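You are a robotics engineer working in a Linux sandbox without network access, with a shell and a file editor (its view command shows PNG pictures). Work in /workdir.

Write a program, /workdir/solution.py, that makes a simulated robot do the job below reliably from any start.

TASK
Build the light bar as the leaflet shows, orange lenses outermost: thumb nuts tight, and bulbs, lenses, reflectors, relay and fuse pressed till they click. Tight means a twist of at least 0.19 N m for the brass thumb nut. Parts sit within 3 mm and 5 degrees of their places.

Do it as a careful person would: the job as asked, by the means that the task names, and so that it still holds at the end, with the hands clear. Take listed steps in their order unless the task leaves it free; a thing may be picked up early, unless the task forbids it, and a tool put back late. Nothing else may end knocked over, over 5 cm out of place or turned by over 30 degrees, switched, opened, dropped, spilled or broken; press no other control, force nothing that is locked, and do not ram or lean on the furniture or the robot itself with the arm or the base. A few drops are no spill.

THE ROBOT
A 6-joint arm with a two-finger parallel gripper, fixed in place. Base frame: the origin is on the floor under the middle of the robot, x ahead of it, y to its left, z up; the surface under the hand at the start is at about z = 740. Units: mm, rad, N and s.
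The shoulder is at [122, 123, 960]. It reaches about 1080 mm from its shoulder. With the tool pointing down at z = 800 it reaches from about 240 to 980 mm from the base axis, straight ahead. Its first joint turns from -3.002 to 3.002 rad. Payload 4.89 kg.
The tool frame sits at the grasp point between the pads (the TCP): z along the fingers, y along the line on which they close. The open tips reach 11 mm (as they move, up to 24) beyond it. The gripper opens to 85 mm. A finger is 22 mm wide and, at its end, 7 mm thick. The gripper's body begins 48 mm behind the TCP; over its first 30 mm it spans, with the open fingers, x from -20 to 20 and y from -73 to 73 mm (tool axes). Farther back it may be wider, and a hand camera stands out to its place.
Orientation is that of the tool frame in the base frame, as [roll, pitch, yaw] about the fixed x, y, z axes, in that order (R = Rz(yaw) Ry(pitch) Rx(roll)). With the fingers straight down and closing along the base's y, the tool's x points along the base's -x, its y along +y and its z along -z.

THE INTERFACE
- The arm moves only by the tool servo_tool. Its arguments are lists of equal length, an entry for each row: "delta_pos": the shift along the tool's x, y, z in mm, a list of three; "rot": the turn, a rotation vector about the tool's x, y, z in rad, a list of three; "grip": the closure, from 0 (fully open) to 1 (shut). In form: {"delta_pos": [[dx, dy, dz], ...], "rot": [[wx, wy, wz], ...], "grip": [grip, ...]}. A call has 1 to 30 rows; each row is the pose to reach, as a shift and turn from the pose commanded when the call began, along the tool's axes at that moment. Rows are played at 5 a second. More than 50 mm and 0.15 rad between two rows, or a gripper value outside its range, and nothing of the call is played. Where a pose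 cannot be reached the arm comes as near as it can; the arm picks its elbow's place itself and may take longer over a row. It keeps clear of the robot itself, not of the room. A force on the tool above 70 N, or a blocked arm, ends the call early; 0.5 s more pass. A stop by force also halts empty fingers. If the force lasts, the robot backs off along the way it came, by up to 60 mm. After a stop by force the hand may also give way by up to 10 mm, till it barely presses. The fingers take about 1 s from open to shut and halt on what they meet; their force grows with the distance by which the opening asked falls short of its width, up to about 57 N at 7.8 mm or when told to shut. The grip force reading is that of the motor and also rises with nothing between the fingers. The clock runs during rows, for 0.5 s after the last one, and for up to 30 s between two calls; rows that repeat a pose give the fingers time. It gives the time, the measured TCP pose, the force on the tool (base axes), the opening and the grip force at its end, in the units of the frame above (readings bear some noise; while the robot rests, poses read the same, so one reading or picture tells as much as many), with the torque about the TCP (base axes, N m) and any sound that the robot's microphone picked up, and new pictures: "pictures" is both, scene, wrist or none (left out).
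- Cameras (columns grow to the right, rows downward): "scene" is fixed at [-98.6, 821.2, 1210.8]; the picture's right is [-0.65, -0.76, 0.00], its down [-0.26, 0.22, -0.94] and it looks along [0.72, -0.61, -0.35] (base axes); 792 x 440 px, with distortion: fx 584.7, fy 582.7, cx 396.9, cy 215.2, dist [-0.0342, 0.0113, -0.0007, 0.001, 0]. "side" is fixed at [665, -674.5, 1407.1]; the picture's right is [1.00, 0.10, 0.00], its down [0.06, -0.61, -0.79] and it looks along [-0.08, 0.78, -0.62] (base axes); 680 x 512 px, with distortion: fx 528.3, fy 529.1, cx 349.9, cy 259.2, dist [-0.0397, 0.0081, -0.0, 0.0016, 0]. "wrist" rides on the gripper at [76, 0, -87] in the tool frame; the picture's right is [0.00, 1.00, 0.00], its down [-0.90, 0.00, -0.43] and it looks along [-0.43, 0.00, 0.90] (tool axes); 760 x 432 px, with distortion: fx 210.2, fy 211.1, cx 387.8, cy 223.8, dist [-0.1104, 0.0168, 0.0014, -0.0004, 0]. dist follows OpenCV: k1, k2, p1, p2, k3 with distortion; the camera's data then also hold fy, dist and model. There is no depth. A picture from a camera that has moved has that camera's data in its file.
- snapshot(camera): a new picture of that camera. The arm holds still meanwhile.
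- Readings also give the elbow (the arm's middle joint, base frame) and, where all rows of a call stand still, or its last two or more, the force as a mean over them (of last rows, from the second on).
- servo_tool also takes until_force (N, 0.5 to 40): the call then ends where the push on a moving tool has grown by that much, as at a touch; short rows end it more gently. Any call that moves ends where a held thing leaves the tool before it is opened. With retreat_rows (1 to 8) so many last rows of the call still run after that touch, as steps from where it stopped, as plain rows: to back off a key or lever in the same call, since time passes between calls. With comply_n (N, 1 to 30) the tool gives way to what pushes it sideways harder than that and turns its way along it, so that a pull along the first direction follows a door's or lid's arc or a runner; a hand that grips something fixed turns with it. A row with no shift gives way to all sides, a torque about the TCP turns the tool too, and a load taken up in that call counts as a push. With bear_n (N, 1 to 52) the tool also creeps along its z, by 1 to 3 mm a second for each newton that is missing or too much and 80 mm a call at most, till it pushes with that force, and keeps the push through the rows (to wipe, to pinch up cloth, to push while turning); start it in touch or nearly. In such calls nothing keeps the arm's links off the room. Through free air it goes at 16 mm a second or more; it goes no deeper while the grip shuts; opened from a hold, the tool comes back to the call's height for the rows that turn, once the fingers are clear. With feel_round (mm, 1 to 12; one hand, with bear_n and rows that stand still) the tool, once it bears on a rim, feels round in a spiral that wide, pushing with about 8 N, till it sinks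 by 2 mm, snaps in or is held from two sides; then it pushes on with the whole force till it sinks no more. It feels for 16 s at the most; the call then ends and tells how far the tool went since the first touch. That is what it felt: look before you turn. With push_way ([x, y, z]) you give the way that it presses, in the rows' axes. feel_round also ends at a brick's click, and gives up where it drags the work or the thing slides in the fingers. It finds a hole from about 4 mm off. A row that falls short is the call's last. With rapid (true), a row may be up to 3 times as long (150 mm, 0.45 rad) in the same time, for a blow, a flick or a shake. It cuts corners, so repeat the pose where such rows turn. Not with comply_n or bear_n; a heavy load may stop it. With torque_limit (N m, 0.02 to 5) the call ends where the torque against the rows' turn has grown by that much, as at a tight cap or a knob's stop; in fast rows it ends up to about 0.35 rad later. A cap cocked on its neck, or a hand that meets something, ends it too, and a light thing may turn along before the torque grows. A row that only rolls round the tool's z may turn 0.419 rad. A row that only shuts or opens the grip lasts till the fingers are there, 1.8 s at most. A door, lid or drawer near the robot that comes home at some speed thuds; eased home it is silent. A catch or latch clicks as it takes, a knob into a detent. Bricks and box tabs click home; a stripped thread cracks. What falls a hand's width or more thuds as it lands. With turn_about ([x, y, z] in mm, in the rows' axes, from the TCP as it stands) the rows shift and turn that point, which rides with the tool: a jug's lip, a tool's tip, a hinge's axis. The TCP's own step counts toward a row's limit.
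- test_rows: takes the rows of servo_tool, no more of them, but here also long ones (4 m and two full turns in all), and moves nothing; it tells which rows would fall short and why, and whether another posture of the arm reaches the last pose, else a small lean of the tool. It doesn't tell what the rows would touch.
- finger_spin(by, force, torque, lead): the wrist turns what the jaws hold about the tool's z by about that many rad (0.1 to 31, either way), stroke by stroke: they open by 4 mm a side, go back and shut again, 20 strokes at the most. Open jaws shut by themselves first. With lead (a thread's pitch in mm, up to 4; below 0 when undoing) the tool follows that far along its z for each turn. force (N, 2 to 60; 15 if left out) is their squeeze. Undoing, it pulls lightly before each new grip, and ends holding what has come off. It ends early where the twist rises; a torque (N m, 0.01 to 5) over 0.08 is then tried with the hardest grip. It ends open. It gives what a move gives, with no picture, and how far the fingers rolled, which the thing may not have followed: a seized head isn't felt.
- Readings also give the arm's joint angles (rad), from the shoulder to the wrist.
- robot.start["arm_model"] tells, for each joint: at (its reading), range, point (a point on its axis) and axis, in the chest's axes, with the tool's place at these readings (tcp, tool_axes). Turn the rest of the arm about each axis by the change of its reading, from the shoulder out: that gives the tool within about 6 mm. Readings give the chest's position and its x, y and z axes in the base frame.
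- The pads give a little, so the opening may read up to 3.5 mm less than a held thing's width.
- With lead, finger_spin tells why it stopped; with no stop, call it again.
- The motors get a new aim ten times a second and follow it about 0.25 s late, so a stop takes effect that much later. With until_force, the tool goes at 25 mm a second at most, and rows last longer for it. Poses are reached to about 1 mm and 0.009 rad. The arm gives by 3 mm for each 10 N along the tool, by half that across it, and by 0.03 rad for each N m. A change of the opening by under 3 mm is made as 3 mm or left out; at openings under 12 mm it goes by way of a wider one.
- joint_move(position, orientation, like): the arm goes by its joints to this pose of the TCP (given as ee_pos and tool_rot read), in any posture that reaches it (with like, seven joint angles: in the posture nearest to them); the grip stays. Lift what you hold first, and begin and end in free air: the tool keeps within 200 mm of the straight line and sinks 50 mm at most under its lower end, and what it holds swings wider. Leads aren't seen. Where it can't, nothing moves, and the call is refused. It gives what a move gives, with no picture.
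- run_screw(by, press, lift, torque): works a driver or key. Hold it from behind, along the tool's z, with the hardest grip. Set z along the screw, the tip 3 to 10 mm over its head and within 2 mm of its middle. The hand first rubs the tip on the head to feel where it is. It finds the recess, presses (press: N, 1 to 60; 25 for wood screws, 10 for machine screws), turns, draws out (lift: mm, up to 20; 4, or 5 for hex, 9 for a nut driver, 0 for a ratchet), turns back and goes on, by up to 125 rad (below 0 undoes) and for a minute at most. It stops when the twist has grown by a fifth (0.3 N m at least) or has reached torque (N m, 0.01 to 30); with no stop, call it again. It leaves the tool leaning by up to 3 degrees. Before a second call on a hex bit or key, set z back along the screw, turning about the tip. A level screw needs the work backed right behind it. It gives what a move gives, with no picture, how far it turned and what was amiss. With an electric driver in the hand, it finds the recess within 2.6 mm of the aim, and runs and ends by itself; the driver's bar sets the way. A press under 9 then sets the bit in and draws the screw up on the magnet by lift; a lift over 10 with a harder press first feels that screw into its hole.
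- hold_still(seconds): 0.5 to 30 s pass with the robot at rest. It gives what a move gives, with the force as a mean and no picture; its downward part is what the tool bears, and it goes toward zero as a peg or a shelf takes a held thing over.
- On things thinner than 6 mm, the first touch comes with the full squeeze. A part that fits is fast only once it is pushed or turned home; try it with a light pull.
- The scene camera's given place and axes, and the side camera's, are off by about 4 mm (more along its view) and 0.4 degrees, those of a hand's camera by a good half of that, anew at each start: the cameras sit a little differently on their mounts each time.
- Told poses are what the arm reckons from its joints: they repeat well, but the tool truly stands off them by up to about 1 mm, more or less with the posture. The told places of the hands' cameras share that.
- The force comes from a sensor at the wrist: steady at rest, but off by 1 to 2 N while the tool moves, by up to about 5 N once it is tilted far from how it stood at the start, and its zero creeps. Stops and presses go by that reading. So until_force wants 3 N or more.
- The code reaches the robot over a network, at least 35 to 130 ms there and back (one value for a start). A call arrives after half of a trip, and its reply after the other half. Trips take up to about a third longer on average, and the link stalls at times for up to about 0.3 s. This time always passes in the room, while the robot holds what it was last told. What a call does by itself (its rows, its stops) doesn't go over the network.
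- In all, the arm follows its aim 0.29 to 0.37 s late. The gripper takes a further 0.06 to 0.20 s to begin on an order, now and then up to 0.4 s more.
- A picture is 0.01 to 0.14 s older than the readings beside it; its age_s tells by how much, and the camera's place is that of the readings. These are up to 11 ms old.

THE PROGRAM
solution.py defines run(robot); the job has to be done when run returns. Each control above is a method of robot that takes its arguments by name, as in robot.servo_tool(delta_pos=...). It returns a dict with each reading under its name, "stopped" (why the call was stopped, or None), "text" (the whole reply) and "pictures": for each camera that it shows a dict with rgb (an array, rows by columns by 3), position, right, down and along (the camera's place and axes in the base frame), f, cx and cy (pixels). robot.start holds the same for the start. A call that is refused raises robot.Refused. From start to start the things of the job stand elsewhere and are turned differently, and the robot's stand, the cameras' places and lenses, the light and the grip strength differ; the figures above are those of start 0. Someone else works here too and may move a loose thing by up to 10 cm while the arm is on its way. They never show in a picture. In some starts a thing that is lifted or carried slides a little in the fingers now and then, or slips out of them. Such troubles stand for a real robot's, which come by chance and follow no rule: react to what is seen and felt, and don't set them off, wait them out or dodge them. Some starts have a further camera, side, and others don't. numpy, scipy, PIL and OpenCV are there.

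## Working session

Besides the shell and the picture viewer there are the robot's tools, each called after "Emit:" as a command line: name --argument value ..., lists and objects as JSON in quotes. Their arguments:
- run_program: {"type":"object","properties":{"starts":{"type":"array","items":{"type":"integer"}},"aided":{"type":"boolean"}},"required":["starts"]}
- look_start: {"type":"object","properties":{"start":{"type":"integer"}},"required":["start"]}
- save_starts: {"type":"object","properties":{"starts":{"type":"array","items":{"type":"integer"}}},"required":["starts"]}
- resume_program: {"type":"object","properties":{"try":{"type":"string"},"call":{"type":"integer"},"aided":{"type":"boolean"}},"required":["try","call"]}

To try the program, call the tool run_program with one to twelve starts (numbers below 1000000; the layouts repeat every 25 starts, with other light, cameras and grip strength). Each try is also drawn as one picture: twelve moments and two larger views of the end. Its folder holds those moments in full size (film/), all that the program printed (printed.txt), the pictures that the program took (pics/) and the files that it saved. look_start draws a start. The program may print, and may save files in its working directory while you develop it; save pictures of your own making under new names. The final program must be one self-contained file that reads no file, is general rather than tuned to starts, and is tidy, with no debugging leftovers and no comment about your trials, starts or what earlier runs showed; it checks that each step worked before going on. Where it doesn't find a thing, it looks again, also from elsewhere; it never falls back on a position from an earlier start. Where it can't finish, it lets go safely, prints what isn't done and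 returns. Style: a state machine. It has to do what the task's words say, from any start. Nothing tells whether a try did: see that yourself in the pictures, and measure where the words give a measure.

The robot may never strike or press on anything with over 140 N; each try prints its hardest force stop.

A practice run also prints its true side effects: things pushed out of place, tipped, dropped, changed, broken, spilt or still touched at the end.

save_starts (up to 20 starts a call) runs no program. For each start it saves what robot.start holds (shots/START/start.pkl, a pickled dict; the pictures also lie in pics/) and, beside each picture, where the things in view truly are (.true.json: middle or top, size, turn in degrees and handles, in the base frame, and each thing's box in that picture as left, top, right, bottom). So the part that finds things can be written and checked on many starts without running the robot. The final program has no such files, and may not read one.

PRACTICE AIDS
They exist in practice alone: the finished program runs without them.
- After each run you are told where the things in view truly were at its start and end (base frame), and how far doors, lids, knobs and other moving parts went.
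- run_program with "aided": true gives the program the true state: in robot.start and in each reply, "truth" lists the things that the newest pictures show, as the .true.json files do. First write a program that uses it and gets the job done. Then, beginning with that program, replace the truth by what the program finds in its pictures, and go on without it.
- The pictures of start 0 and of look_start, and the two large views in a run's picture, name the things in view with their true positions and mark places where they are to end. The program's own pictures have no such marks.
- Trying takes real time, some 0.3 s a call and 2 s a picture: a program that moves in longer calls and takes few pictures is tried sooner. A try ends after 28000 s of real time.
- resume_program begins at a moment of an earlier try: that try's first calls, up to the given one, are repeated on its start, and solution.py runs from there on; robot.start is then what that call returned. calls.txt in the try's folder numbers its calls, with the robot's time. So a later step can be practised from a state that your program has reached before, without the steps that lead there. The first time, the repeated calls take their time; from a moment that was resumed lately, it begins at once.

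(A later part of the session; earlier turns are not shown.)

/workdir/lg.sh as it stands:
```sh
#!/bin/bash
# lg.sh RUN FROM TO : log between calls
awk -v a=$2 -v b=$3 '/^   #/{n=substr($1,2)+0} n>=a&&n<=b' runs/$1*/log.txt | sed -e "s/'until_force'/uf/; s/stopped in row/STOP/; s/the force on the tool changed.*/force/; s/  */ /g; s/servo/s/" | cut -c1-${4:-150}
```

Emit:
run_program --starts '[29,37,47,46]' --aided true

```text
start 29: the program ran to its end; ended at 1280 s after 560 calls; force stops 0; side effects: none; picture: runs/022_start29/film.png
truly, at the start (base frame, mm): white light bar middle [815.0, 211.0, 760.0], turned -87.0 degrees; black gasket middle [929.0, 585.0, 759.0], turned -86.0 degrees; grey lamp back middle [848.0, 544.0, 756.0], turned 87.0 degrees; black gasket middle [925.0, -135.0, 759.0], turned -90.0 degrees; grey lamp back middle [840.0, -135.0, 757.0], turned -90.0 degrees; brass thumb nut middle [663.0, 646.0, 758.0], turned -139.0 degrees; led bulb middle [614.0, 617.0, 747.0], turned 52.0 degrees; brass thumb nut middle [697.0, 580.0, 758.0], turned -86.0 degrees; led bulb middle [611.0, 537.0, 747.0], turned -177.0 degrees; orange lens middle [747.0, 641.0, 763.0], turned 37.0 degrees; red lens middle [764.0, 573.0, 763.0], turned -86.0 degrees; round reflector middle [769.0, 500.0, 754.0], turned -86.0 degrees; blue relay middle [660.0, 471.0, 763.0], turned -93.0 degrees; brass thumb nut middle [878.0, -244.0, 750.0], turned 17.0 degrees; led bulb middle [748.0, -210.0, 756.0], turned -107.0 degrees; brass thumb nut middle [696.0, -173.0, 758.0], turned 71.0 degrees
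truly, at the end (base frame, mm): white light bar middle [814.0, 211.0, 760.0], turned -87.0 degrees; black gasket middle [832.0, 352.0, 756.0], turned -86.0 degrees; grey lamp back middle [832.0, 352.0, 765.0], turned 94.0 degrees; black gasket middle [849.0, 72.0, 756.0], turned -87.0 degrees; grey lamp back middle [849.0, 72.0, 765.0], turned -86.0 degrees; brass thumb nut middle [836.0, 290.0, 777.0], turned -175.0 degrees; led bulb middle [833.0, 326.0, 776.0], turned -25.0 degrees; brass thumb nut middle [828.0, 414.0, 777.0], turned -112.0 degrees; led bulb middle [830.0, 378.0, 776.0], turned 48.0 degrees; orange lens middle [830.0, 378.0, 783.0], turned 94.0 degrees; red lens middle [833.0, 326.0, 783.0], turned -86.0 degrees; round reflector middle [770.0, 348.0, 759.0], turned -92.0 degrees; blue relay middle [844.0, 212.0, 775.0], turned -87.0 degrees; brass thumb nut middle [845.0, 134.0, 777.0], turned 75.0 degrees; led bulb middle [847.0, 98.0, 776.0], turned -71.0 degrees; brass thumb nut middle [852.0, 10.0, 777.0], turned 138.0 degrees
337 left inner bulb: the fingers missed the part
560 The light bar is built.
done 20/20 calls 560 real 2492

start 37: the program ran to its end; ended at 1441 s after 604 calls; force stops 0; side effects: none; picture: runs/022_start37/film.png
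truly, at the start (base frame, mm): white light bar middle [687.0, 203.0, 760.0], turned -120.0 degrees; black gasket middle [825.0, 556.0, 759.0], turned -91.0 degrees; grey lamp back middle [740.0, 557.0, 756.0], turned -91.0 degrees; black gasket middle [825.0, -135.0, 759.0], turned -90.0 degrees; grey lamp back middle [740.0, -135.0, 757.0], turned -90.0 degrees; brass thumb nut middle [567.0, 658.0, 758.0], turned 66.0 degrees; led bulb middle [511.0, 507.0, 747.0], turned 165.0 degrees; brass thumb nut middle [593.0, 571.0, 758.0], turned -91.0 degrees; led bulb middle [553.0, 522.0, 756.0], turned -179.0 degrees; orange lens middle [660.0, 631.0, 763.0], turned -91.0 degrees; red lens middle [659.0, 558.0, 763.0], turned -91.0 degrees; round reflector middle [661.0, 497.0, 754.0], turned 90.0 degrees; blue relay middle [538.0, 471.0, 763.0], turned -179.0 degrees; brass thumb nut middle [628.0, -70.0, 758.0], turned -165.0 degrees; led bulb middle [610.0, -162.0, 756.0], turned 131.0 degrees; brass thumb nut middle [600.0, -309.0, 749.0], turned 149.0 degrees
truly, at the end (base frame, mm): white light bar middle [686.0, 203.0, 760.0], turned -120.0 degrees; black gasket middle [780.0, 312.0, 756.0], turned -120.0 degrees; grey lamp back middle [779.0, 311.0, 765.0], turned -120.0 degrees; black gasket middle [639.0, 69.0, 756.0], turned 60.0 degrees; grey lamp back middle [639.0, 69.0, 765.0], turned 60.0 degrees; brass thumb nut middle [670.0, 123.0, 777.0], turned 16.0 degrees; led bulb middle [766.0, 289.0, 776.0], turned 120.0 degrees; brass thumb nut middle [810.0, 365.0, 777.0], turned -118.0 degrees; led bulb middle [792.0, 334.0, 776.0], turned -144.0 degrees; orange lens middle [792.0, 334.0, 783.0], turned -120.0 degrees; red lens middle [652.0,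 91.0, 783.0], turned -120.0 degrees; round reflector middle [725.0, 342.0, 759.0], turned 45.0 degrees; blue relay middle [712.0, 188.0, 775.0], turned 60.0 degrees; brass thumb nut middle [748.0, 258.0, 777.0], turned -147.0 degrees; led bulb middle [626.0, 46.0, 776.0], turned 45.0 degrees; brass thumb nut middle [608.0, 15.0, 777.0], turned 161.0 degrees
604 The light bar is built.
done 20/20 calls 604 real 2683

start 47: the program ran to its end; ended at 1723 s after 687 calls; force stops 0; side effects: none; picture: runs/022_start47/film.png
truly, at the start (base frame, mm): white light bar middle [648.0, 277.0, 760.0], turned 91.0 degrees; black gasket middle [775.0, 615.0, 759.0], turned -90.0 degrees; grey lamp back middle [690.0, 615.0, 756.0], turned -90.0 degrees; black gasket middle [775.0, -85.0, 759.0], turned -90.0 degrees; grey lamp back middle [690.0, -85.0, 756.0], turned -90.0 degrees; brass thumb nut middle [690.0, 724.0, 750.0], turned 0.0 degrees; led bulb middle [787.0, 731.0, 747.0], turned 101.0 degrees; brass thumb nut middle [543.0, 627.0, 758.0], turned -90.0 degrees; led bulb middle [465.0, 601.0, 747.0], turned -137.0 degrees; orange lens middle [609.0, 688.0, 763.0], turned -90.0 degrees; red lens middle [593.0, 605.0, 763.0], turned -96.0 degrees; round reflector middle [609.0, 542.0, 754.0], turned -90.0 degrees; blue relay middle [480.0, 520.0, 763.0], turned -143.0 degrees; brass thumb nut middle [553.0, -72.0, 758.0], turned 68.0 degrees; led bulb middle [495.0, -132.0, 756.0], turned -160.0 degrees; brass thumb nut middle [496.0, -17.0, 758.0], turned 115.0 degrees
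truly, at the end (base frame, mm): white light bar middle [644.0, 276.0, 760.0], turned 90.0 degrees; black gasket middle [617.0, 416.0, 756.0], turned -90.0 degrees; grey lamp back middle [618.0, 416.0, 765.0], turned -90.0 degrees; black gasket middle [620.0, 136.0, 756.0], turned -90.0 degrees; grey lamp back middle [620.0, 136.0, 765.0], turned -90.0 degrees; brass thumb nut middle [618.0, 354.0, 777.0], turned -91.0 degrees; led bulb middle [618.0, 390.0, 776.0], turned -98.0 degrees; brass thumb nut middle [617.0, 478.0, 777.0], turned -87.0 degrees; led bulb middle [617.0, 442.0, 776.0], turned -45.0 degrees; orange lens middle [617.0, 442.0, 782.0], turned -90.0 degrees; red lens middle [618.0, 390.0, 782.0], turned -90.0 degrees; round reflector middle [679.0, 416.0, 759.0], turned -107.0 degrees; blue relay middle [614.0, 275.0, 775.0], turned -90.0 degrees; brass thumb nut middle [619.0, 198.0, 777.0], turned 81.0 degrees; led bulb middle [619.0, 162.0, 776.0], turned -106.0 degrees; brass thumb nut middle [620.0, 74.0, 777.0], turned 172.0 degrees
75 right lamp back: the fingers met something on their way down
379 right outer bulb: the fingers missed the part
414 right inner bulb: the fingers met something on their way down
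537 left reflector: the part isn't fast yet
562 left reflector: the part isn't fast yet
587 left reflector: the part isn't fast yet
610 left reflector: the part isn't fast yet
668 fuse: stopped in row 13: the held thing left the tool
687 The light bar is built.
done 20/20 calls 687 real 3462

start 46: the program ran to its end; ended at 1354 s after 569 calls; force stops 0; side effects: none; picture: runs/022_start46/film.png
truly, at the start (base frame, mm): white light bar middle [685.0, 273.0, 760.0], turned -94.0 degrees; black gasket middle [782.0, 622.0, 759.0], turned -89.0 degrees; grey lamp back middle [697.0, 621.0, 757.0], turned -89.0 degrees; black gasket middle [775.0, -85.0, 759.0], turned -90.0 degrees; grey lamp back middle [690.0, -85.0, 757.0], turned -90.0 degrees; brass thumb nut middle [444.0, 700.0, 749.0], turned 34.0 degrees; led bulb middle [630.0, 664.0, 756.0], turned 152.0 degrees; brass thumb nut middle [555.0, 597.0, 758.0], turned -90.0 degrees; led bulb middle [526.0, 648.0, 756.0], turned 131.0 degrees; orange lens middle [609.0, 725.0, 763.0], turned 31.0 degrees; red lens middle [616.0, 620.0, 763.0], turned -89.0 degrees; round reflector middle [617.0, 547.0, 754.0], turned -89.0 degrees; blue relay middle [492.0, 546.0, 763.0], turned -179.0 degrees; brass thumb nut middle [600.0, -176.0, 758.0], turned -13.0 degrees; led bulb middle [547.0, 33.0, 747.0], turned 53.0 degrees; brass thumb nut middle [465.0, -136.0, 752.0], turned -89.0 degrees
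truly, at the end (base frame, mm): white light bar middle [685.0, 273.0, 760.0], turned -94.0 degrees; black gasket middle [720.0, 411.0, 756.0], turned -94.0 degrees; grey lamp back middle [720.0, 411.0, 765.0], turned -93.0 degrees; black gasket middle [701.0, 131.0, 756.0], turned 86.0 degrees; grey lamp back middle [701.0, 132.0, 765.0], turned 86.0 degrees; brass thumb nut middle [716.0, 349.0, 777.0], turned -121.0 degrees; led bulb middle [721.0, 437.0, 776.0], turned -140.0 degrees; brass thumb nut middle [723.0, 473.0, 777.0], turned -117.0 degrees; led bulb middle [718.0, 385.0, 776.0], turned 177.0 degrees; orange lens middle [721.0, 437.0, 783.0], turned 87.0 degrees; red lens middle [718.0, 385.0, 783.0], turned -93.0 degrees; round reflector middle [658.0, 415.0, 759.0], turned -119.0 degrees; blue relay middle [715.0, 272.0, 775.0], turned 86.0 degrees; brass thumb nut middle [698.0, 70.0, 777.0], turned 14.0 degrees; led bulb middle [700.0, 106.0, 776.0], turned 131.0 degrees; brass thumb nut middle [706.0, 194.0, 777.0], turned -105.0 degrees
569 The light bar is built.
done 20/20 calls 569 real 2466
```

```bash
cd /workdir; cp sol.py v/sol_022.py; for s in 29 37 47 46; do echo "== $s snaps $(grep -c 'heard:.*snap' runs/022_start$s/log.txt)"; python sm.py 022_start$s | grep -E "FR|!!|pop|thud|crack" | grep -v FINISH | cut -c1-130; done; ./lg.sh 022_start47 518 537 140 | grep -v "s[0-9]*P \["
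```

```text
== 29 snaps 12
R gasket @46 r152 [925,-135,759] z1.0 L1.57 F2.1 (-7,-7) +16 h1.3 h1.3 FR 
L inner bulb @330 r1518 [614,617,747] z0.0 L1.63 A4.3 (-14,14) +16 !! the fingers missed the part 
L red lens @417 r1801 [764,572,763] z1.0 L1.17 F1.9 (-7,-7) +16 h1.5 h1.3 FR snap 
== 37 snaps 12
L reflector @518 r2253 [661,497,754] z1.0 L1.05 F3.4 (0,0) +16 h1.0 h0.9 snap pop snap 
== 47 snaps 13
R lamp back @70 r304 [690,615,756] z1.0 L1.18 F1.9 (0,0) +16 !! the fingers met something on their way  
L outer nut @92 r380 [495,-17,758] z1.0 L1.25 F2.6 (0,0) +16 h1.2 h1.2 FR 
R outer bulb @372 r1780 [465,601,747] z0.0 L1.59 A5.0 (-7,22) +16 !! the fingers missed the part 
R inner bulb @409 r1895 [786,730,747] z-0.0 L1.03 A8.6 sk22 (-37,-37) +21 !! the fingers met something on their way  
L reflector @512 r2358 [609,-158,754] z1.0 L1.36 F3.4 (0,0) +16 h0.8 h0.9 h0.8/2.4/0° !! the part isn't fast yet 
L reflector @540 r2566 [684,137,760] z1.0 L1.08 F3.4 (1,0) +16 h0.6 !! the part isn't fast yet 
L reflector @565 r2738 [684,137,760] z1.0 L1.24 F3.4 (1,0) +16 h0.7/3.2/0° !! the part isn't fast yet 
L reflector @590 r2928 [682,136,760] z1.0 L1.13 F3.4 (0,0) +16 h0.7 !! the part isn't fast yet 
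L reflector @613 r3098 [681,136,761] z1.0 L1.08 F3.4 (1,0) +16 snap pop snap 
fuse @660 r3328 [503,-164,753] z-0.0 L1.46 A2.9 (7,7) +16 !! the held thing left the tool 
== 46 snaps 12
 #518 t1346 s1 [609.2, -158.1, 771.9] F[-0.1, -0.9, -0.4] Mz0.04 w43.6 g48.3 
ALIGN left reflector @518 real2396
 #519 t1347 s2 {uf: 40} [609.3, -158.0, 780.1] F[0.1, -1.4, -0.6] Mz0.01 w43.6 g48.0 
 held 0.84 d[-0.3 -0.12 -0.21] r[-0.01 0.02 -0.01] at[685.15 137.48 780.76]
 like bar 1.53 d[-0.18 0.01 0.01] r[-0. 0. -0.07]
 #521 t1353 s3P {uf: 5.0} [685.9, 137.6, 786.6] F[0.4, -0.7, -1.3] Mz0.04 w43.6 g47.9 
 held 0.86 d[-0.16 -0.06 -0.11] r[-0. 0.2 -0. ] at[685.71 137.42 768.37]
 like bar 1.46 d[0.2 0.21 0.03] r[-0. 0. -0.04]
 #522 t1354 s1 [685.6, 137.5, 784.5] F[0.6, -1.2, -1.0] Mz0.02 w43.6 g47.7 
INSERT left reflector @522 real2409
 height 7.5
 #523 t1356 s5 {uf: 4} [685.9, 137.5, 778.2] F[0.3, -1.0, 0.0] Mz0.04 w43.6 g47.7 STOP 5: force
 #524 t1358 s6 {'bear_n': 25} [686.3, 137.5, 777.8] F[-7.2, -1.5, 26.4] Mz0.03 w43.6 g48.0 
 height 0.8
 seat [685.66 137.55 753.9 ]
PRESS left reflector @524 real2428
 #525 t1360 s7 {'bear_n': 40} [686.4, 137.6, 776.1] F[-4.0, -4.8, 38.8] Mz-0.07 w43.6 g47.3 
 #526 t1363 s7 {'bear_n': 52} [686.4, 137.5, 776.1] F[-5.0, 5.8, 49.0] Mz-0.06 w43.6 g47.1 
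 #527 t1368 s22P {'bear_n': 52} [686.6, 137.6, 776.1] F[-5.1, 0.9, 52.0] Mz0.0 w43.6 g47.2 
 held 0.77 d[-1.98 0.1 -1.42] r[-0.03 0.13 -0. ] at[688.57 137.56 759.31]
 height 0.6
 #528 t1369 s1 [686.0, 137.4, 776.1] F[2.2, -0.5, 13.3] Mz-0.03 w43.6 g47.0 
 #529 t1370 s1 [685.9, 137.4, 776.2] F[8.4, 1.3, 0.2] Mz0.02 w43.6 g47.2 
 #530 t1371 s2 [685.2, 137.1, 776.7] F[5.1, -0.5, -2.0] Mz0.01 w43.6 g47.0 
 #531 t1372 s2 [684.8, 136.9, 777.8] F[5.0, -0.3, -3.3] Mz0.01 w43.6 g46.7 
 #532 t1375 s10 {'bear_n': 45} [685.5, 137.0, 776.1] F[-6.2, 2.8, 45.0] Mz0.18 w43.6 g46.6 
 height 0.6
CHECK left reflector @532 real2538
 #533 t1376 s1 [684.7, 137.2, 776.1] F[2.3, -1.3, 5.8] Mz0.02 w43.6 g47.1 
 #534 t1377 s1 [684.7, 137.1, 776.1] F[3.7, -0.8, 2.8] Mz0.01 w43.6 g46.4 
 #535 t1378 s1 [684.7, 137.1, 776.2] F[4.3, -0.9, 0.7] Mz0.01 w43.6 g47.3 
 #536 t1379 s1 [684.7, 137.1, 776.2] F[-0.1, -1.4, -1.5] Mz0.01 w52.8 g0.0 
!! left reflector: the part isn't fast yet
RECOVER left reflector @537 real2560
FIND_BAR left reflector @537 real2560
```

```bash
cd /workdir && ls && wc -l src/*.py && cat src/80_build.py
```

```text
a1.py
a2.py
a3.py
a4.py
ba.pkl
build.sh
close1.pkl
close2.pkl
collect.py
cols.pkl
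dev.py
dev0.py
ed.py
harness.py
lg.sh
lib0.py
lint.py
mk.py
mont.py
mounts.pkl
mounts_ba.pkl
pics
replay.py
runs
shots
sm.py
sol.py
solution.py
src
start0
t1.py
t10.py
t2.py
t3.py
t4.py
t5.py
t6.py
t7.py
t8.py
t9.py
v
   106 src/00_head.py
    58 src/10_kin.py
   111 src/20_view.py
   154 src/30_solids.py
    56 src/35_models.py
   160 src/40_fit.py
   112 src/45_sweep.py
   214 src/50_find.py
    96 src/55_job.py
   162 src/60_scene.py
   287 src/65_plan.py
   116 src/70_arm.py
   437 src/80_build.py
  2069 total
# ---------------------------------------------------------------- the state machine

class State(Enum):
    OVERVIEW = auto()
    CALIBRATE = auto()
    SURVEY = auto()
    CHOOSE = auto()
    INSPECT = auto()
    PICK = auto()
    SET_DOWN = auto()
    ALIGN = auto()
    INSERT = auto()
    PRESS = auto()
    RUN_DOWN = auto()
    TIGHTEN = auto()
    CHECK = auto()
    RECOVER = auto()
    FIND_BAR = auto()
    FINISH = auto()
    END = auto()


class Builder:
    """Each state is a method that does its step, checks it and returns the next state."""

    ATTEMPTS = 14  # for each part; also the most setbacks in a row
    STROKE = 2.8  # how far the wrist rolls to either side to turn a nut
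    TWIST, LEAST_TWIST = 0.3, 0.24  # N m

    def __init__(self, robot):
        self.bench, self.jobs = Bench(), leaflet_jobs()
        self.planner = Planner(Kinematics(robot.start), self.bench)
        self.arm = Arm(robot, self.planner)
        self.job = self.part = self.move = self.seat = None
        self.in_hand = None  # the held part's pose in the tool frame
        self.fast = self.bar_in_doubt = False
        self.surveys = self.setbacks = 0

    def run(self, state=State.OVERVIEW):
        while state is not State.END:
            try:
                state = getattr(self, state.name.lower())()
            except (Setback, self.arm.robot.Refused) as trouble:
                print(f"{self.job or 'start'}: {trouble}")
                self.setbacks += 1
                hopeful = self.setbacks < self.ATTEMPTS
                state = State.END if state is State.FINISH else State.RECOVER if hopeful else State.FINISH
        left = [str(job) for job in self.jobs if not job.done]
        print("Not done: " + ", ".join(left) if left else "The light bar is built.")

    # ---- looking round

    def pictures(self, poses):
        return [self.arm.travel(pose, Arm.FULL_OPENING, look=True) for pose in poses if pose is not None]

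    def overview(self):
        """Finds the bar, the boards and the leaflet from high up."""
        bench, origin = self.bench, self.planner.kinematics.origin
        bench.bar, bench.boards = None, []

        def high_pose(azimuth):
            return shift(origin) @ turn(Z, azimuth * DEG) @ shift(620 + 30 * (self.setbacks % 3), 0, 160) @ DOWN

        def find(model, stance, level, centre, half):
            thing = locate(model, shift(Z * TABLE_Z) @ stance, TABLE_Z + level, views,
                           centre + np.outer((-half, half), X + Y), bench.things())
            return thing if thing and thing.likeness > 0.3 else None

        views = []
        for azimuth in (15, 60, -30, 105, -75):
            views += self.pictures([high_pose(azimuth)])
            bar = find(BAR, np.eye(4), BAR_TOP - 1, self.arm.pose[:3, 3], 400)
            if bar and bar.likeness > 0.6:
                break
        else:
            raise Setback("the bar isn't to be seen")
        views += self.pictures(high_pose(heading(bar.middle - origin) / DEG + change) for change in (30, 0, -30))
        bench.bar = find(BAR, np.eye(4), BAR_TOP - 1, bar.middle, 40) or bar
        calibrate(self.arm.mount, bench.bar, views)
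        balance(self.arm.mount, bench.bar, views)
        for _ in BOARDS:
            bench.boards += filter(None, [find(BOARDS[0], np.eye(4), BOARD_TOP, bar.middle, 450)])
        behind = bar.middle + 250 * self.planner.outward(bar.middle)
        bench.leaflet = find(LEAFLET, LEAFLET_STANCE, 0, behind, 220)
        if len(bench.boards) < 2 or not bench.leaflet:
            raise Setback("the boards or the leaflet aren't to be seen")
        return State.CALIBRATE

    def calibrate(self):
        """Looks at the bar from all sides to learn its exact place and that of the camera on the hand."""
        bar, poses = self.bench.bar, []
        way = self.planner.outward(bar.middle)
        for yaw, height, lean in ((-2.3, 100, 0 * X), (-1.4, 90, X), (-0.5, 170, 0 * X), (0, 70, -Y), (0, 70, 0 * X),
                                  (1.0, 90, -X), (2.0, 120, 0 * X)):
            choices = (self.planner.raised(shift(bar.middle - back * way + height * Z) @ turn(Z, heading(way))
                                           @ turn(lean, 0.45) @ turn(Z, yaw) @ DOWN) for back in (25, 60, 100))
            poses.append(next((pose for pose in choices if self.planner.effort(pose) < np.inf), None))
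        views = self.pictures(poses)
        calibrate(self.arm.mount, bar, views)
        balance(self.arm.mount, bar, views)
        if min(likeness(Thing(BAR, bar.pose), [view], (), SLIDING, (2,)) for view in views) < FAIR:
            self.arm.mount.pose = Mount.STATED
            raise Setback("the hand camera couldn't be calibrated")
        return State.SURVEY

    def survey(self):
        """Looks the bench over for loose parts; after the first time farther out, and from other places."""
        bench = self.bench
        middle = np.mean([board.middle for board in bench.boards], axis=0)
        way = unit(np.cross(bench.boards[0].middle - bench.boards[1].middle, Z))
        way *= np.sign(way @ self.planner.outward(middle))
        if self.surveys:
            change = 30 * (-1) ** self.surveys
            lanes = {along + change: np.array([-270, -150, -30, 90]) - change for along in range(600, -601, -120)}
        else:
            lanes = {along: (80, -40, -160) if abs(along) > 300 else (-20, -160)
                     for along in (480, 350, 220, 75, -75, -220, -350, -480)}
        eyes = [middle + ahead * way + along * np.cross(Z, way) + 190 * Z
                for k, (along, lane) in enumerate(lanes.items(), 1) for ahead in lane[::(-1) ** k]]
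        views = self.pictures(self.planner.viewpoint(eye, way, 0) for eye in eyes)
        self.surveys += 1
        bench.review(views, middle, np.inf)
        for model in PLATES:
            bench.find_plates(model, sum(job.kind.model is model and not job.done for job in self.jobs), views)
        bench.find_cloth(views)
        bench.refit_boards(views)
        return State.CHOOSE

    def find_bar(self):
        """Finds the bar anew, with what is fitted to it."""
        bench = self.bench
        views = self.pictures(self.planner.close_ups(bench.bar.middle, 210))
        known = Thing(BAR, bench.bar.pose)
        known.likeness = likeness(known, views, (), SLIDING)
        found = locate(BAR, shift(Z * bench.level), bench.level + BAR_TOP - 1, views,
                       known.middle + np.outer((-130, 130), X + Y), ())
        bar = found if found and found.likeness > known.likeness else known
        if bar.likeness < 0.3:
            raise Setback("the bar isn't to be seen")
        bench.move_bar(bar.pose @ turn(Z, np.pi * (bar.pose[:3, 0] @ known.pose[:3, 0] < 0)))
        self.bar_in_doubt = False
        return State.CHOOSE

    # ---- fetching a part

    def choose(self):
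        self.job = job = next((job for job in self.jobs if not job.done), None)
        if not job or job.attempts >= self.ATTEMPTS:
            return State.FINISH
        if self.bar_in_doubt:
            return State.FIND_BAR
        job.attempts += 1
        parts = [thing for thing in self.bench.loose if thing.model is job.kind.model]
        if not parts:
            job.attempts += 2
            return State.SURVEY
        if self.part not in parts:
            self.part = min(parts, key=lambda part: norm(part.middle - self.bench.seat(job)[:3, 3]))
        return State.INSPECT

    def inspect(self):
        """Takes a close look at the part and what lies round it, and plans the next move."""
        part, centre = self.part, self.part.middle
        swivel = (0.5, 0, -0.5)[self.job.attempts % 3]
        views = self.pictures(self.planner.close_ups(centre, 90 + 0.7 * part.model.radius, swivel))
        self.bench.review(views, centre, 40)
        if part not in self.bench.loose and part.model in PLATES:
            self.bench.find_plate_near(part.model, centre, views)
        if part not in self.bench.loose or part.model is not self.job.kind.model or norm(part.middle - centre) > 25:
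            return State.CHOOSE
        self.part, self.move = self.planner.next_move(part, self.job)
        if not self.move:
            self.bench.loose.remove(part)
            raise Setback("no grip reaches the part")
        return State.PICK

    def pick(self):
        arm, part, move = self.arm, self.part, self.move
        tool = shift(-move.drag) @ move.pose @ move.grip
        view = arm.travel(self.planner.raised(drawn_back(tool)), move.opening, look=True)
        seen = Thing(part.model, part.pose)
        if likeness(seen, [view], self.bench.neighbours(part), leeway(1, 1, 0.1, 1e-3, 1e-3, 1e-3), (3, 2)) < 0.3:
            raise Setback("the part is no longer where it was seen")
        offset = shift(seen.middle - part.middle)
        if arm.feel(offset @ drawn_back(tool), offset @ tool):
            if arm.pose[2, 3] > tool[2, 3] + 2.5:
                raise Setback("the fingers met something on their way down")
            arm.play([shift(Z) @ arm.aim])
        if norm(move.drag) > 2:
            arm.open_to(move.width + 6)
            arm.feel(shift(move.drag) @ arm.aim, force=8)
        in_hand = inverse(arm.pose) @ offset @ move.pose
        arm.open_to(0)
        if not -4 < arm.opening - move.width < 2 + 25 * abs(move.skew):
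            arm.open_to(move.opening)
            raise Setback("the fingers missed the part")
        self.in_hand = shift(Y * (inverse(move.grip) - in_hand)[1, 3]) @ in_hand
        if not move.final:
            return State.SET_DOWN
        self.seat = shift(-self.job.kind.drop * Z) @ move.target
        if self.job.kind.is_started(part.pose, self.seat):
            self.seat[:2, 3] = seen.pose[:2, 3]
            return State.INSERT
        return State.ALIGN

    def holds_part(self):
        return self.arm.opening > max(self.move.width - 6, 2)

    def carry(self, target):
        """Brings the held part over the target and returns the view from there. Where the arm can, it keeps the
        part low, so that it wouldn't bounce or roll far if it slipped."""
        arm, tool = self.arm, target @ self.move.grip
        load = apply(self.in_hand, self.part.model.cloud[::3])
        rows = self.planner.low_path(arm.aim, tool, self.part, load, arm.opening)
        if arm.feel(rows[0] if rows else shift(14 * Z) @ arm.aim, force=40) or not self.holds_part():
            raise Setback("the part couldn't be lifted")
        if rows:
            return arm.glide(*rows[1:], step=22, look=True)
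        return arm.travel(self.planner.raised(tool, load), 0, load, look=True)

    def see_held(self, view):
        if not self.holds_part():
            raise Setback("the part has slipped out")
        held = find_in_hand(self.part.model, self.in_hand, self.move.skew, view)
        self.in_hand = inverse(view.tool) @ held.pose
        return held

    def let_go(self):
        self.arm.ease()
        self.part.pose, self.in_hand = self.arm.pose @ self.in_hand, None
        self.arm.open_to(self.move.width + Planner.RELEASE)

    def set_down(self):
        arm, move = self.arm, self.move
        self.see_held(self.carry(move.target))
        tool = move.target @ inverse(self.in_hand)
        if self.planner.effort(tool) == np.inf:
            tool = move.target @ move.grip
        if not arm.feel(shift(3 * Z) @ tool):
            arm.feel(shift(-1.5 * Z) @ tool, force=3, step=1)
        elif arm.pose[2, 3] > tool[2, 3] + 8 and move.target is not move.pose:
            raise Setback("something lies where the part was to be put down")
        self.let_go()
        arm.glide(drawn_back(arm.aim), step=10)
        return State.CHOOSE

    # ---- fitting it

    def see_seat(self, view, held):
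        """Finds the seat in the view; this also makes up for where the arm errs in this posture."""
        bench, host = self.bench, self.job.host
        bar = Thing(BAR, bench.bar.pose)
        if likeness(bar, [view], [held, *bench.fitted], leeway(2, 2, 0.02, 1e-5, 1e-5, 0.005), (5, 4, 3, 2)) < 0.35:
            self.bar_in_doubt = True
            raise Setback("the bar is no longer where it was seen")
        bench.move_bar(shift(Z * (bench.level - bar.pose[2, 3])) @ bar.pose)
        if host:
            others = [held, *[thing for thing in bench.fitted if thing is not host.part]]
            likeness(host.part, [view], others, leeway(1, 1, 0.01, 1e-5, 1e-5, 0.005), (3, 2))
        seat = bench.seat(self.job)
        self.seat = min(twins(held.model, seat, True), key=lambda twin: angle_between(twin[:3, 0], held.pose[:3, 0]))
        if held.model in ROUND:
            self.seat[:3, :3] = (swing(held.pose[:3, 2], Z) @ held.pose)[:3, :3]

    def over_seat(self, height):
        return shift(height * Z) @ self.seat @ inverse(self.in_hand)

    def height(self):
        return (self.arm.pose @ self.in_hand)[2, 3] - self.seat[2, 3]

    def align(self):
        """Lines the part up just over its seat, by pictures that show both."""
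        arm, kind = self.arm, self.job.kind
        taken = apply(self.in_hand, kind.model.middle)

        def line_up(view):
            held = self.see_held(view)
            self.see_seat(view, held)
            slide = norm(apply(self.in_hand, kind.model.middle) - taken)
            unsure = kind.model in ROUND and slide > 1.2 + 0.3 * self.job.attempts
            if unsure or slide > 2 and not self.planner.admits(self.over_seat(kind.drop + 2), self.move.width, self.part):
                raise Setback("the part has slid too far in the fingers")

        line_up(self.carry(shift(Z * (kind.entry + 5)) @ self.seat))
        if arm.feel(self.over_seat(kind.entry + 5), look=True):
            raise Setback("the part met something above its seat")
        line_up(arm.view())
        arm.glide(self.over_seat(kind.entry + 2.5))
        return State.INSERT

    def insert(self):
        """Lowers the part into what guides it; if it lands on the rim, the hand feels round for the way in."""
        arm, kind = self.arm, self.job.kind
        arm.clicked = arm.popped = self.fast = False
        self.bar_in_doubt = True

        def goes_in():
            arm.feel(shift(Z * (kind.drop - 1 - self.height())) @ arm.aim, force=4, step=2)
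            if kind.clicks and not arm.clicked:
                arm.press(25, 1.2)
            return arm.clicked or self.height() < kind.caught

        if not goes_in():
            arm.ease()
            arm.bear(8, [arm.aim] * 5, feel_round=3)
            if not goes_in() and not kind.clicks:
                raise Setback("the part doesn't go onto its seat")
        return State.RUN_DOWN if kind.model is NUT else State.PRESS

    def press(self):
        """Presses harder, and then with a slight rocking, till the part clicks or, if it is a plate, lies flat."""
        arm, kind = self.arm, self.job.kind

        def is_home():
            return arm.clicked if kind.clicks else self.height() < kind.drop + 1.5

        forces = (40, 52) if kind.clicks else (8,)
        for force in forces:
            if not is_home():
                arm.press(force, 1.4)
        if not is_home():
            foot, angles = (arm.pose @ self.in_hand)[:3, 3], np.linspace(0, 4 * np.pi, 20)
            rocking = [about(foot, turn(np.cos(angle) * X + np.sin(angle) * Y, 0.03)) @ arm.aim for angle in angles]
            arm.bear(forces[-1], rocking + [arm.aim] * 2, look=True)
            self.see_held(arm.view())
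        self.fast = is_home() or kind.clicks and abs(self.height()) < 1.5 and self.resists_pull()
        if not self.fast and self.height() > kind.caught:
            raise Setback("the part doesn't go into its seat")
        return State.CHECK

    def resists_pull(self):
        """Tries with a light pull whether the part was home already, and presses it down again."""
        arm = self.arm
        arm.ease()
        seated = arm.pose[2, 3]
        for _ in range(6):
            if arm.push > -3 and arm.pose[2, 3] < seated + 1.5:
                arm.play([shift(1.5 * Z) @ arm.aim] * 2)
        resisted = arm.push <= -3
        arm.press(45, 2)
        return resisted or arm.clicked

    def regrip_nut(self, roll, opening):
        """Lets the nut go, turns back to the given roll, squarely over the stud, and takes it again."""
        arm = self.arm
        nut = arm.pose @ self.in_hand
        arm.open_to(self.move.width + 10)
        tool = upright(arm.aim)
        tool[:3, 3] = self.seat[:3, 3] + Z * (max(self.height(), 0) + NUT_HOLD + finger_tip(self.move.width))
        if norm(step_between(arm.aim, tool) / Arm.SLACK) > 1:
            arm.glide(tool)
        arm.play(arm.rolls(roll))
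        arm.open_to(opening)
        self.in_hand = inverse(arm.pose) @ nut

    def run_down(self):
        """Spins the nut down its thread with a light grip, which can't overtighten it."""
        arm, light = self.arm, self.move.width - 4.5
        if norm(self.in_hand[:2, 3]) < 1 and self.in_hand[2, 2] < -0.999:
            arm.bear(3, arm.rolls(self.STROKE), torque_limit=0.12)
        for _ in range(9):
            self.regrip_nut(-self.STROKE, light)
            arm.bear(2, arm.rolls(self.STROKE), torque_limit=0.12)
            if "torque" in str(arm.stopped) and self.height() < 2.5:
                break
        return State.TIGHTEN if self.height() < 2.5 else State.CHECK

    def tighten(self):
        """Turns the nut slowly up to the twist, then measures what it takes to turn it any further."""
        arm = self.arm
        for _ in range(6):
            self.regrip_nut(min(arm.posture[5], 0), 0)
            arm.play(arm.rolls(self.STROKE, 0.03), torque_limit=self.TWIST)
            if arm.stopped:
                arm.play([arm.aim @ turn(Z, 0.03), arm.aim @ turn(Z, 0.045)])
                self.fast = arm.twist > self.LEAST_TWIST
            if self.fast:
                break
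        return State.CHECK

    def check(self):
        """Lets the part go, and sees whether it sits in its place."""
        arm, bench, job, part = self.arm, self.bench, self.job, self.part
        self.let_go()
        view = arm.glide(self.planner.raised(shift(35 * Z) @ arm.aim), step=20, look=True)
        if not self.fast or arm.popped:
            part.pose = shift(Z * max(part.pose[2, 3] - self.seat[2, 3], 0)) @ self.seat
            raise Setback("the part isn't fast yet")
        part.pose = bench.seat(job)
        if not bench.shows_in_place(part, [view]):
            views = self.pictures(self.planner.close_ups(part.middle, 100 + 0.7 * part.model.radius))
            if not bench.shows_in_place(part, views):
                raise Setback("the part isn't in its place")
        bench.loose.remove(part)
        bench.fitted.append(part)
        job.part, self.bar_in_doubt, self.setbacks = part, False, 0
        return State.CHOOSE

    # ---- when a step fails

    def recover(self):
        """Frees the hand: a held part goes back to where it lay, and a lost one is sought below where it was lost."""
        arm, move = self.arm, self.move
        if not self.surveys:
            return State.OVERVIEW
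        arm.ease()
        if self.in_hand is None:
            return State.CHOOSE
        if not self.holds_part():
            self.let_go()
            self.bench.drop(self.part)
        elif move.final and self.job.kind.is_started(arm.pose @ self.in_hand, self.bench.seat(self.job)):
            self.let_go()
        elif move.target is not move.pose:
            move.target, move.final = move.pose, False
            return State.SET_DOWN
        else:
            self.put_down_here()
        return State.CHOOSE

    def put_down_here(self):
        lowest = apply(self.arm.pose @ self.in_hand, self.part.model.corners)[:, 2].min()
        self.arm.feel(shift(Z * (self.bench.level - lowest)) @ self.arm.aim)
        self.let_go()

    def finish(self):
        if self.in_hand is not None:
            self.put_down_here()
        self.arm.rise()
        way = self.planner.outward(self.arm.pose[:3, 3])
        rest = shift(self.planner.kinematics.origin + 480 * way + 30 * Z) @ turn(Z, heading(way)) @ DOWN
        self.arm.travel(rest, Arm.FULL_OPENING)
        return State.END


def run(robot):
    Builder(robot).run()
```

```bash
cd /workdir && cat src/70_arm.py src/55_job.py
```

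```text
# ---------------------------------------------------------------- moving the arm

class Setback(Exception):
    """A step didn't go as planned."""


class Arm:
    FULL_OPENING = 85.3
    SLACK = np.repeat([0.6, 0.006], 3)  # how far the tool may rest from the commanded pose
    GIVE = 0.35  # mm per N

    def __init__(self, robot, planner):
        self.robot, self.planner, self.mount = robot, planner, Mount()
        self.clicked = self.popped = False  # whether the last such sound was of a part going home or coming out
        self.note(robot.start)
        self.aim, self.asked_opening, self.tare = self.pose, self.opening, self.force

    def note(self, reply):
        self.reply, self.stopped = reply, reply.get("stopped")
        self.pose = frame(Rotation.from_euler("xyz", reply["tool_rot"]).as_matrix(), reply["ee_pos"])
        self.posture = np.delete(reply["joint angles"], 2)
        self.opening, self.force, self.twist = reply["grip_width"], np.array(reply["wrist_force"]), reply["moment"][2]
        for sound in re.findall("snap|click|pop", str(reply.get("heard"))):
            self.clicked, self.popped = sound != "pop", sound == "pop"

    @property
    def push(self):
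        """How hard the hand presses down."""
        return self.force[2] - self.tare[2]

    def view(self):
        return View(self.reply["pictures"]["wrist"], self.pose[:3, 3], self.opening, self.mount)

    def play(self, poses, look=False, **options):
        """Goes through the poses, one a row, till it is stopped; `look` takes a picture at the end.
        Rows count from the commanded pose, which isn't told: `aim` keeps track of it."""
        grip = float(np.clip(1 - self.asked_opening / self.FULL_OPENING, 0, 1))
        for first in range(0, len(poses), 30):
            batch, shifts, turns = poses[first:first + 30], [], [np.zeros(3)]
            for row in inverse(self.aim) @ np.array(batch):
                short = rotvec(row)
                turns.append(min(short, short - 2 * np.pi * unit(short), key=lambda way: norm(way - turns[-1])))
                shifts.append(row[:3, 3].tolist())
            picture = "wrist" if look and first + 30 >= len(poses) else "none"
            self.note(self.robot.servo_tool(delta_pos=shifts, rot=np.array(turns[1:]).tolist(),
                                            grip=[grip] * len(batch), pictures=picture, **options))
            gap = step_between(batch[-1], self.pose)
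            self.aim = nudged(batch[-1], gap - 0.85 * np.clip(gap, -self.SLACK, self.SLACK))
            if self.stopped:
                break

    def line(self, *poses, step=46.0):
        rows = [self.aim]
        for pose in poses:
            start, count = rows[-1], rows_between(rows[-1], pose, step)
            rows += [nudged(start, step_between(start, pose) * (k + 1) / count) for k in range(count)]
        return rows[1:]

    def glide(self, *poses, step=46.0, look=False):
        """Moves in straight lines through free air."""
        self.play(self.line(*poses, step=step) + [poses[-1]] * look, look)
        if self.stopped:
            raise Setback(self.stopped.split(";")[0])
        self.tare = self.force
        return self.view() if look else None

    def rise(self, load=NOTHING):
        above = self.planner.raised(self.aim, load)
        if above[2, 3] > self.aim[2, 3] + 3:
            self.glide(above, step=20)

    def travel(self, pose, opening, load=NOTHING, look=False):
        """Rises to the safe height and goes to the pose; nearer to the base if the leaflet is in the way."""
        kinematics = self.planner.kinematics
        self.rise(load)
        self.asked_opening = opening
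        drawn_in = [shift(kinematics.origin + 450 * self.planner.outward(end[:3, 3])) @ frame(end[:3, :3])
                    for end in (self.pose, pose)]
        for stops in ([pose], [*drawn_in, pose], [*map(upright, drawn_in), pose]):
            postures = [self.posture] + [kinematics.solve(stop) for stop in stops]
            if all(posture is not None for posture in postures):
                legs = [self.planner.path(a, b, load) for a, b in zip(postures, postures[1:])]
                if all(legs):
                    return self.glide(*[row for leg in legs for row in leg[1:]], look=look)
        raise Setback("the arm has no clear way")

    def feel(self, *poses, force=5.0, step=5.0, look=False):
        """Moves slowly in straight lines, and tells whether it touched something on the way."""
        self.play(self.line(*poses, step=step), look, until_force=force)
        return bool(self.stopped)

    def bear(self, force, poses, **options):
        """Presses straight down while it goes through the poses."""
        self.play(poses, bear_n=force, push_way=(-self.aim[2, :3]).tolist(), **options)

    def press(self, force, seconds):
        """Presses straight down, and gives way to the sideways force that the last push has built up."""
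        relief = np.clip(0.5 * self.GIVE * (self.force - self.tare), -2, 2) * [1, 1, 0]
        self.bear(force, [shift(relief * (self.push > 10)) @ self.aim] * round(5 * seconds))

    def ease(self):
        """Takes the push off, by as much as the arm has given under it."""
        for _ in range(4):
            if self.push > 3:
                self.play([shift(Z * self.GIVE * self.push) @ self.aim])

    def open_to(self, opening):
        self.asked_opening = opening
        self.play([self.aim])

    def rolls(self, angle, step=0.41):
        """Rows that turn the last joint to the given reading."""
        change = angle - self.posture[5]
        return [self.aim @ turn(Z, roll) for roll in np.linspace(0, change, int(abs(change) / step) + 2)[1:]]


# ---------------------------------------------------------------- the job

@dataclass(eq=False)
class Kind:
    name: str
    model: Model
    body: tuple  # the heights between which the fingers may take it
    entry: float  # how far above its seat it first meets what guides it
    rests: tuple  # which of its directions point up where it is put down to be gripped anew, best first
    clicks: bool = True
    drop: float = 0.0  # how far above its seat it may be let go

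    @property
    def caught(self):
        """Below this height above its seat, it has surely found its way in."""
        return 0.8 * self.entry - 0.4

    def is_started(self, pose, seat):
        """Whether it stands in what guides it, so that it only has to be pushed or turned home."""
        offset = pose[:3, 3] - seat[:3, 3]
        in_line = self.model in ROUND or abs(pose[:3, 0] @ seat[:3, 0]) > np.cos(4 * DEG)
        return in_line and norm(offset[:2]) < 2.5 and offset[2] < self.caught and pose[2, 2] > np.cos(10 * DEG)

    @cached_property
    def grips(self):
        """Ways to take it: the tool's axes and the pads' middle in its frame, its width, and the gripped face."""
        found = []
        for axis in range(self.model in ROUND, 3 if self.model.radius < 30 else 2):
            heights = self.model.corners[:, 2]
            body = self.model.corners[heights < 0.1 if axis == 2 else (heights >= self.body[0]) & (heights <= self.body[1])]
            low, high = body.min(0), body.max(0)
            if axis == 2:
                high[2] = heights.max()
            elif self.model in ROUND:
                low[0] = high[0] = 0
            elif self.model in PLATES:
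                low[0], high[0] = low[0] + 9, high[0] - 9
            size, middle = high - low, (high + low) / 2
            if size[axis] > 60:
                continue
            face = np.array(list(itertools.product(*[
                np.linspace(-side / 2, side / 2, int(side) + 1) if k != axis else [0] for k, side in enumerate(size)])))
            stations = (0, -20, 20, -42, 42, -56, 56) if self.model in PLATES else (0,)
            for station, angle, flip in itertools.product(stations, np.arange(0, 360, 7.5) * DEG, (0, np.pi)):
                pose = shift(middle + station * X) @ swing(Y, np.eye(3)[axis]) @ turn(Y, angle) @ turn(Z, flip)
                found.append((pose, size[axis], ((face - station * X) @ pose[:3, :3])[:, ::2]))
        return found


NUT_HOLD = 7.5  # how far above the underside of a nut the finger tips stay, to clear the rims of the lamp back
KINDS = {kind.model: kind for kind in [
    Kind("gasket", GASKET, (0, 4), 26, (Z,), clicks=False, drop=6.0),
    Kind("lamp back", BACK, (0, 9.8), 22, (Z,), clicks=False),
    Kind("thumb nut", NUT, (6, 17.6), 12, (Z, X), clicks=False),
    Kind("bulb", BULB, (13, 26.6), 10, (X,)),
    Kind("red lens", RED_LENS, (0, 26), 4, (Z, X, Y)),
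    Kind("orange lens", ORANGE_LENS, (0, 26), 4, (Z, X, Y)),
    Kind("reflector", REFLECTOR, (0, 7.8), 5, (Z, X)),
    Kind("relay", RELAY, (11.2, 36.9), 11.2, (X, Y)),
    Kind("fuse", FUSE, (12.6, 33), 12.6, (Y,))]}


@dataclass(eq=False)
class Job:
    """One part's place: `spot` in the frame of the bar, or of the part that fills the `host` job."""
    kind: Kind
    where: str
    spot: tuple
    host: "Job" = None
    part: Thing = None
    attempts: int = 0

    @property
    def done(self):
        return self.part is not None

    def __str__(self):
        return f"{self.where} {self.kind.name}".strip()


def leaflet_jobs():
    sides = list(zip(("left", "right"), LAMPS))
    backs = [Job(KINDS[BACK], side, (x, y, BAR_TOP + 4)) for side, (x, y) in sides]
    ends = [(back, f"{back.where} {end}", sign * np.sign(back.spot[0]))
            for back in backs for end, sign in (("outer", 1), ("inner", -1))]
    return [*[Job(KINDS[GASKET], side, (x, y, BAR_TOP)) for side, (x, y) in sides],
            *backs,
            *[Job(KINDS[NUT], end, tuple(np.add(back.spot, (way * HOLES[1], 0, 10)))) for back, end, way in ends],
            *[Job(KINDS[BULB], end, (way * BAYS[1], 0, 3.2), back) for back, end, way in ends],
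            *[Job(KINDS[RED_LENS], back.where, (way * BAYS[1], 0, 10.8), back) for back, _, way in ends[1::2]],
            *[Job(KINDS[ORANGE_LENS], back.where, (way * BAYS[1], 0, 10.8), back) for back, _, way in ends[::2]],
            *[Job(KINDS[REFLECTOR], side, (*peg, BAR_TOP)) for (side, _), peg in zip(sides, PEGS)],
            Job(KINDS[RELAY], "", (*RELAY_SOCKET, 15.3)),
            Job(KINDS[FUSE], "", (*FUSE_SOCKET, 15))]
```

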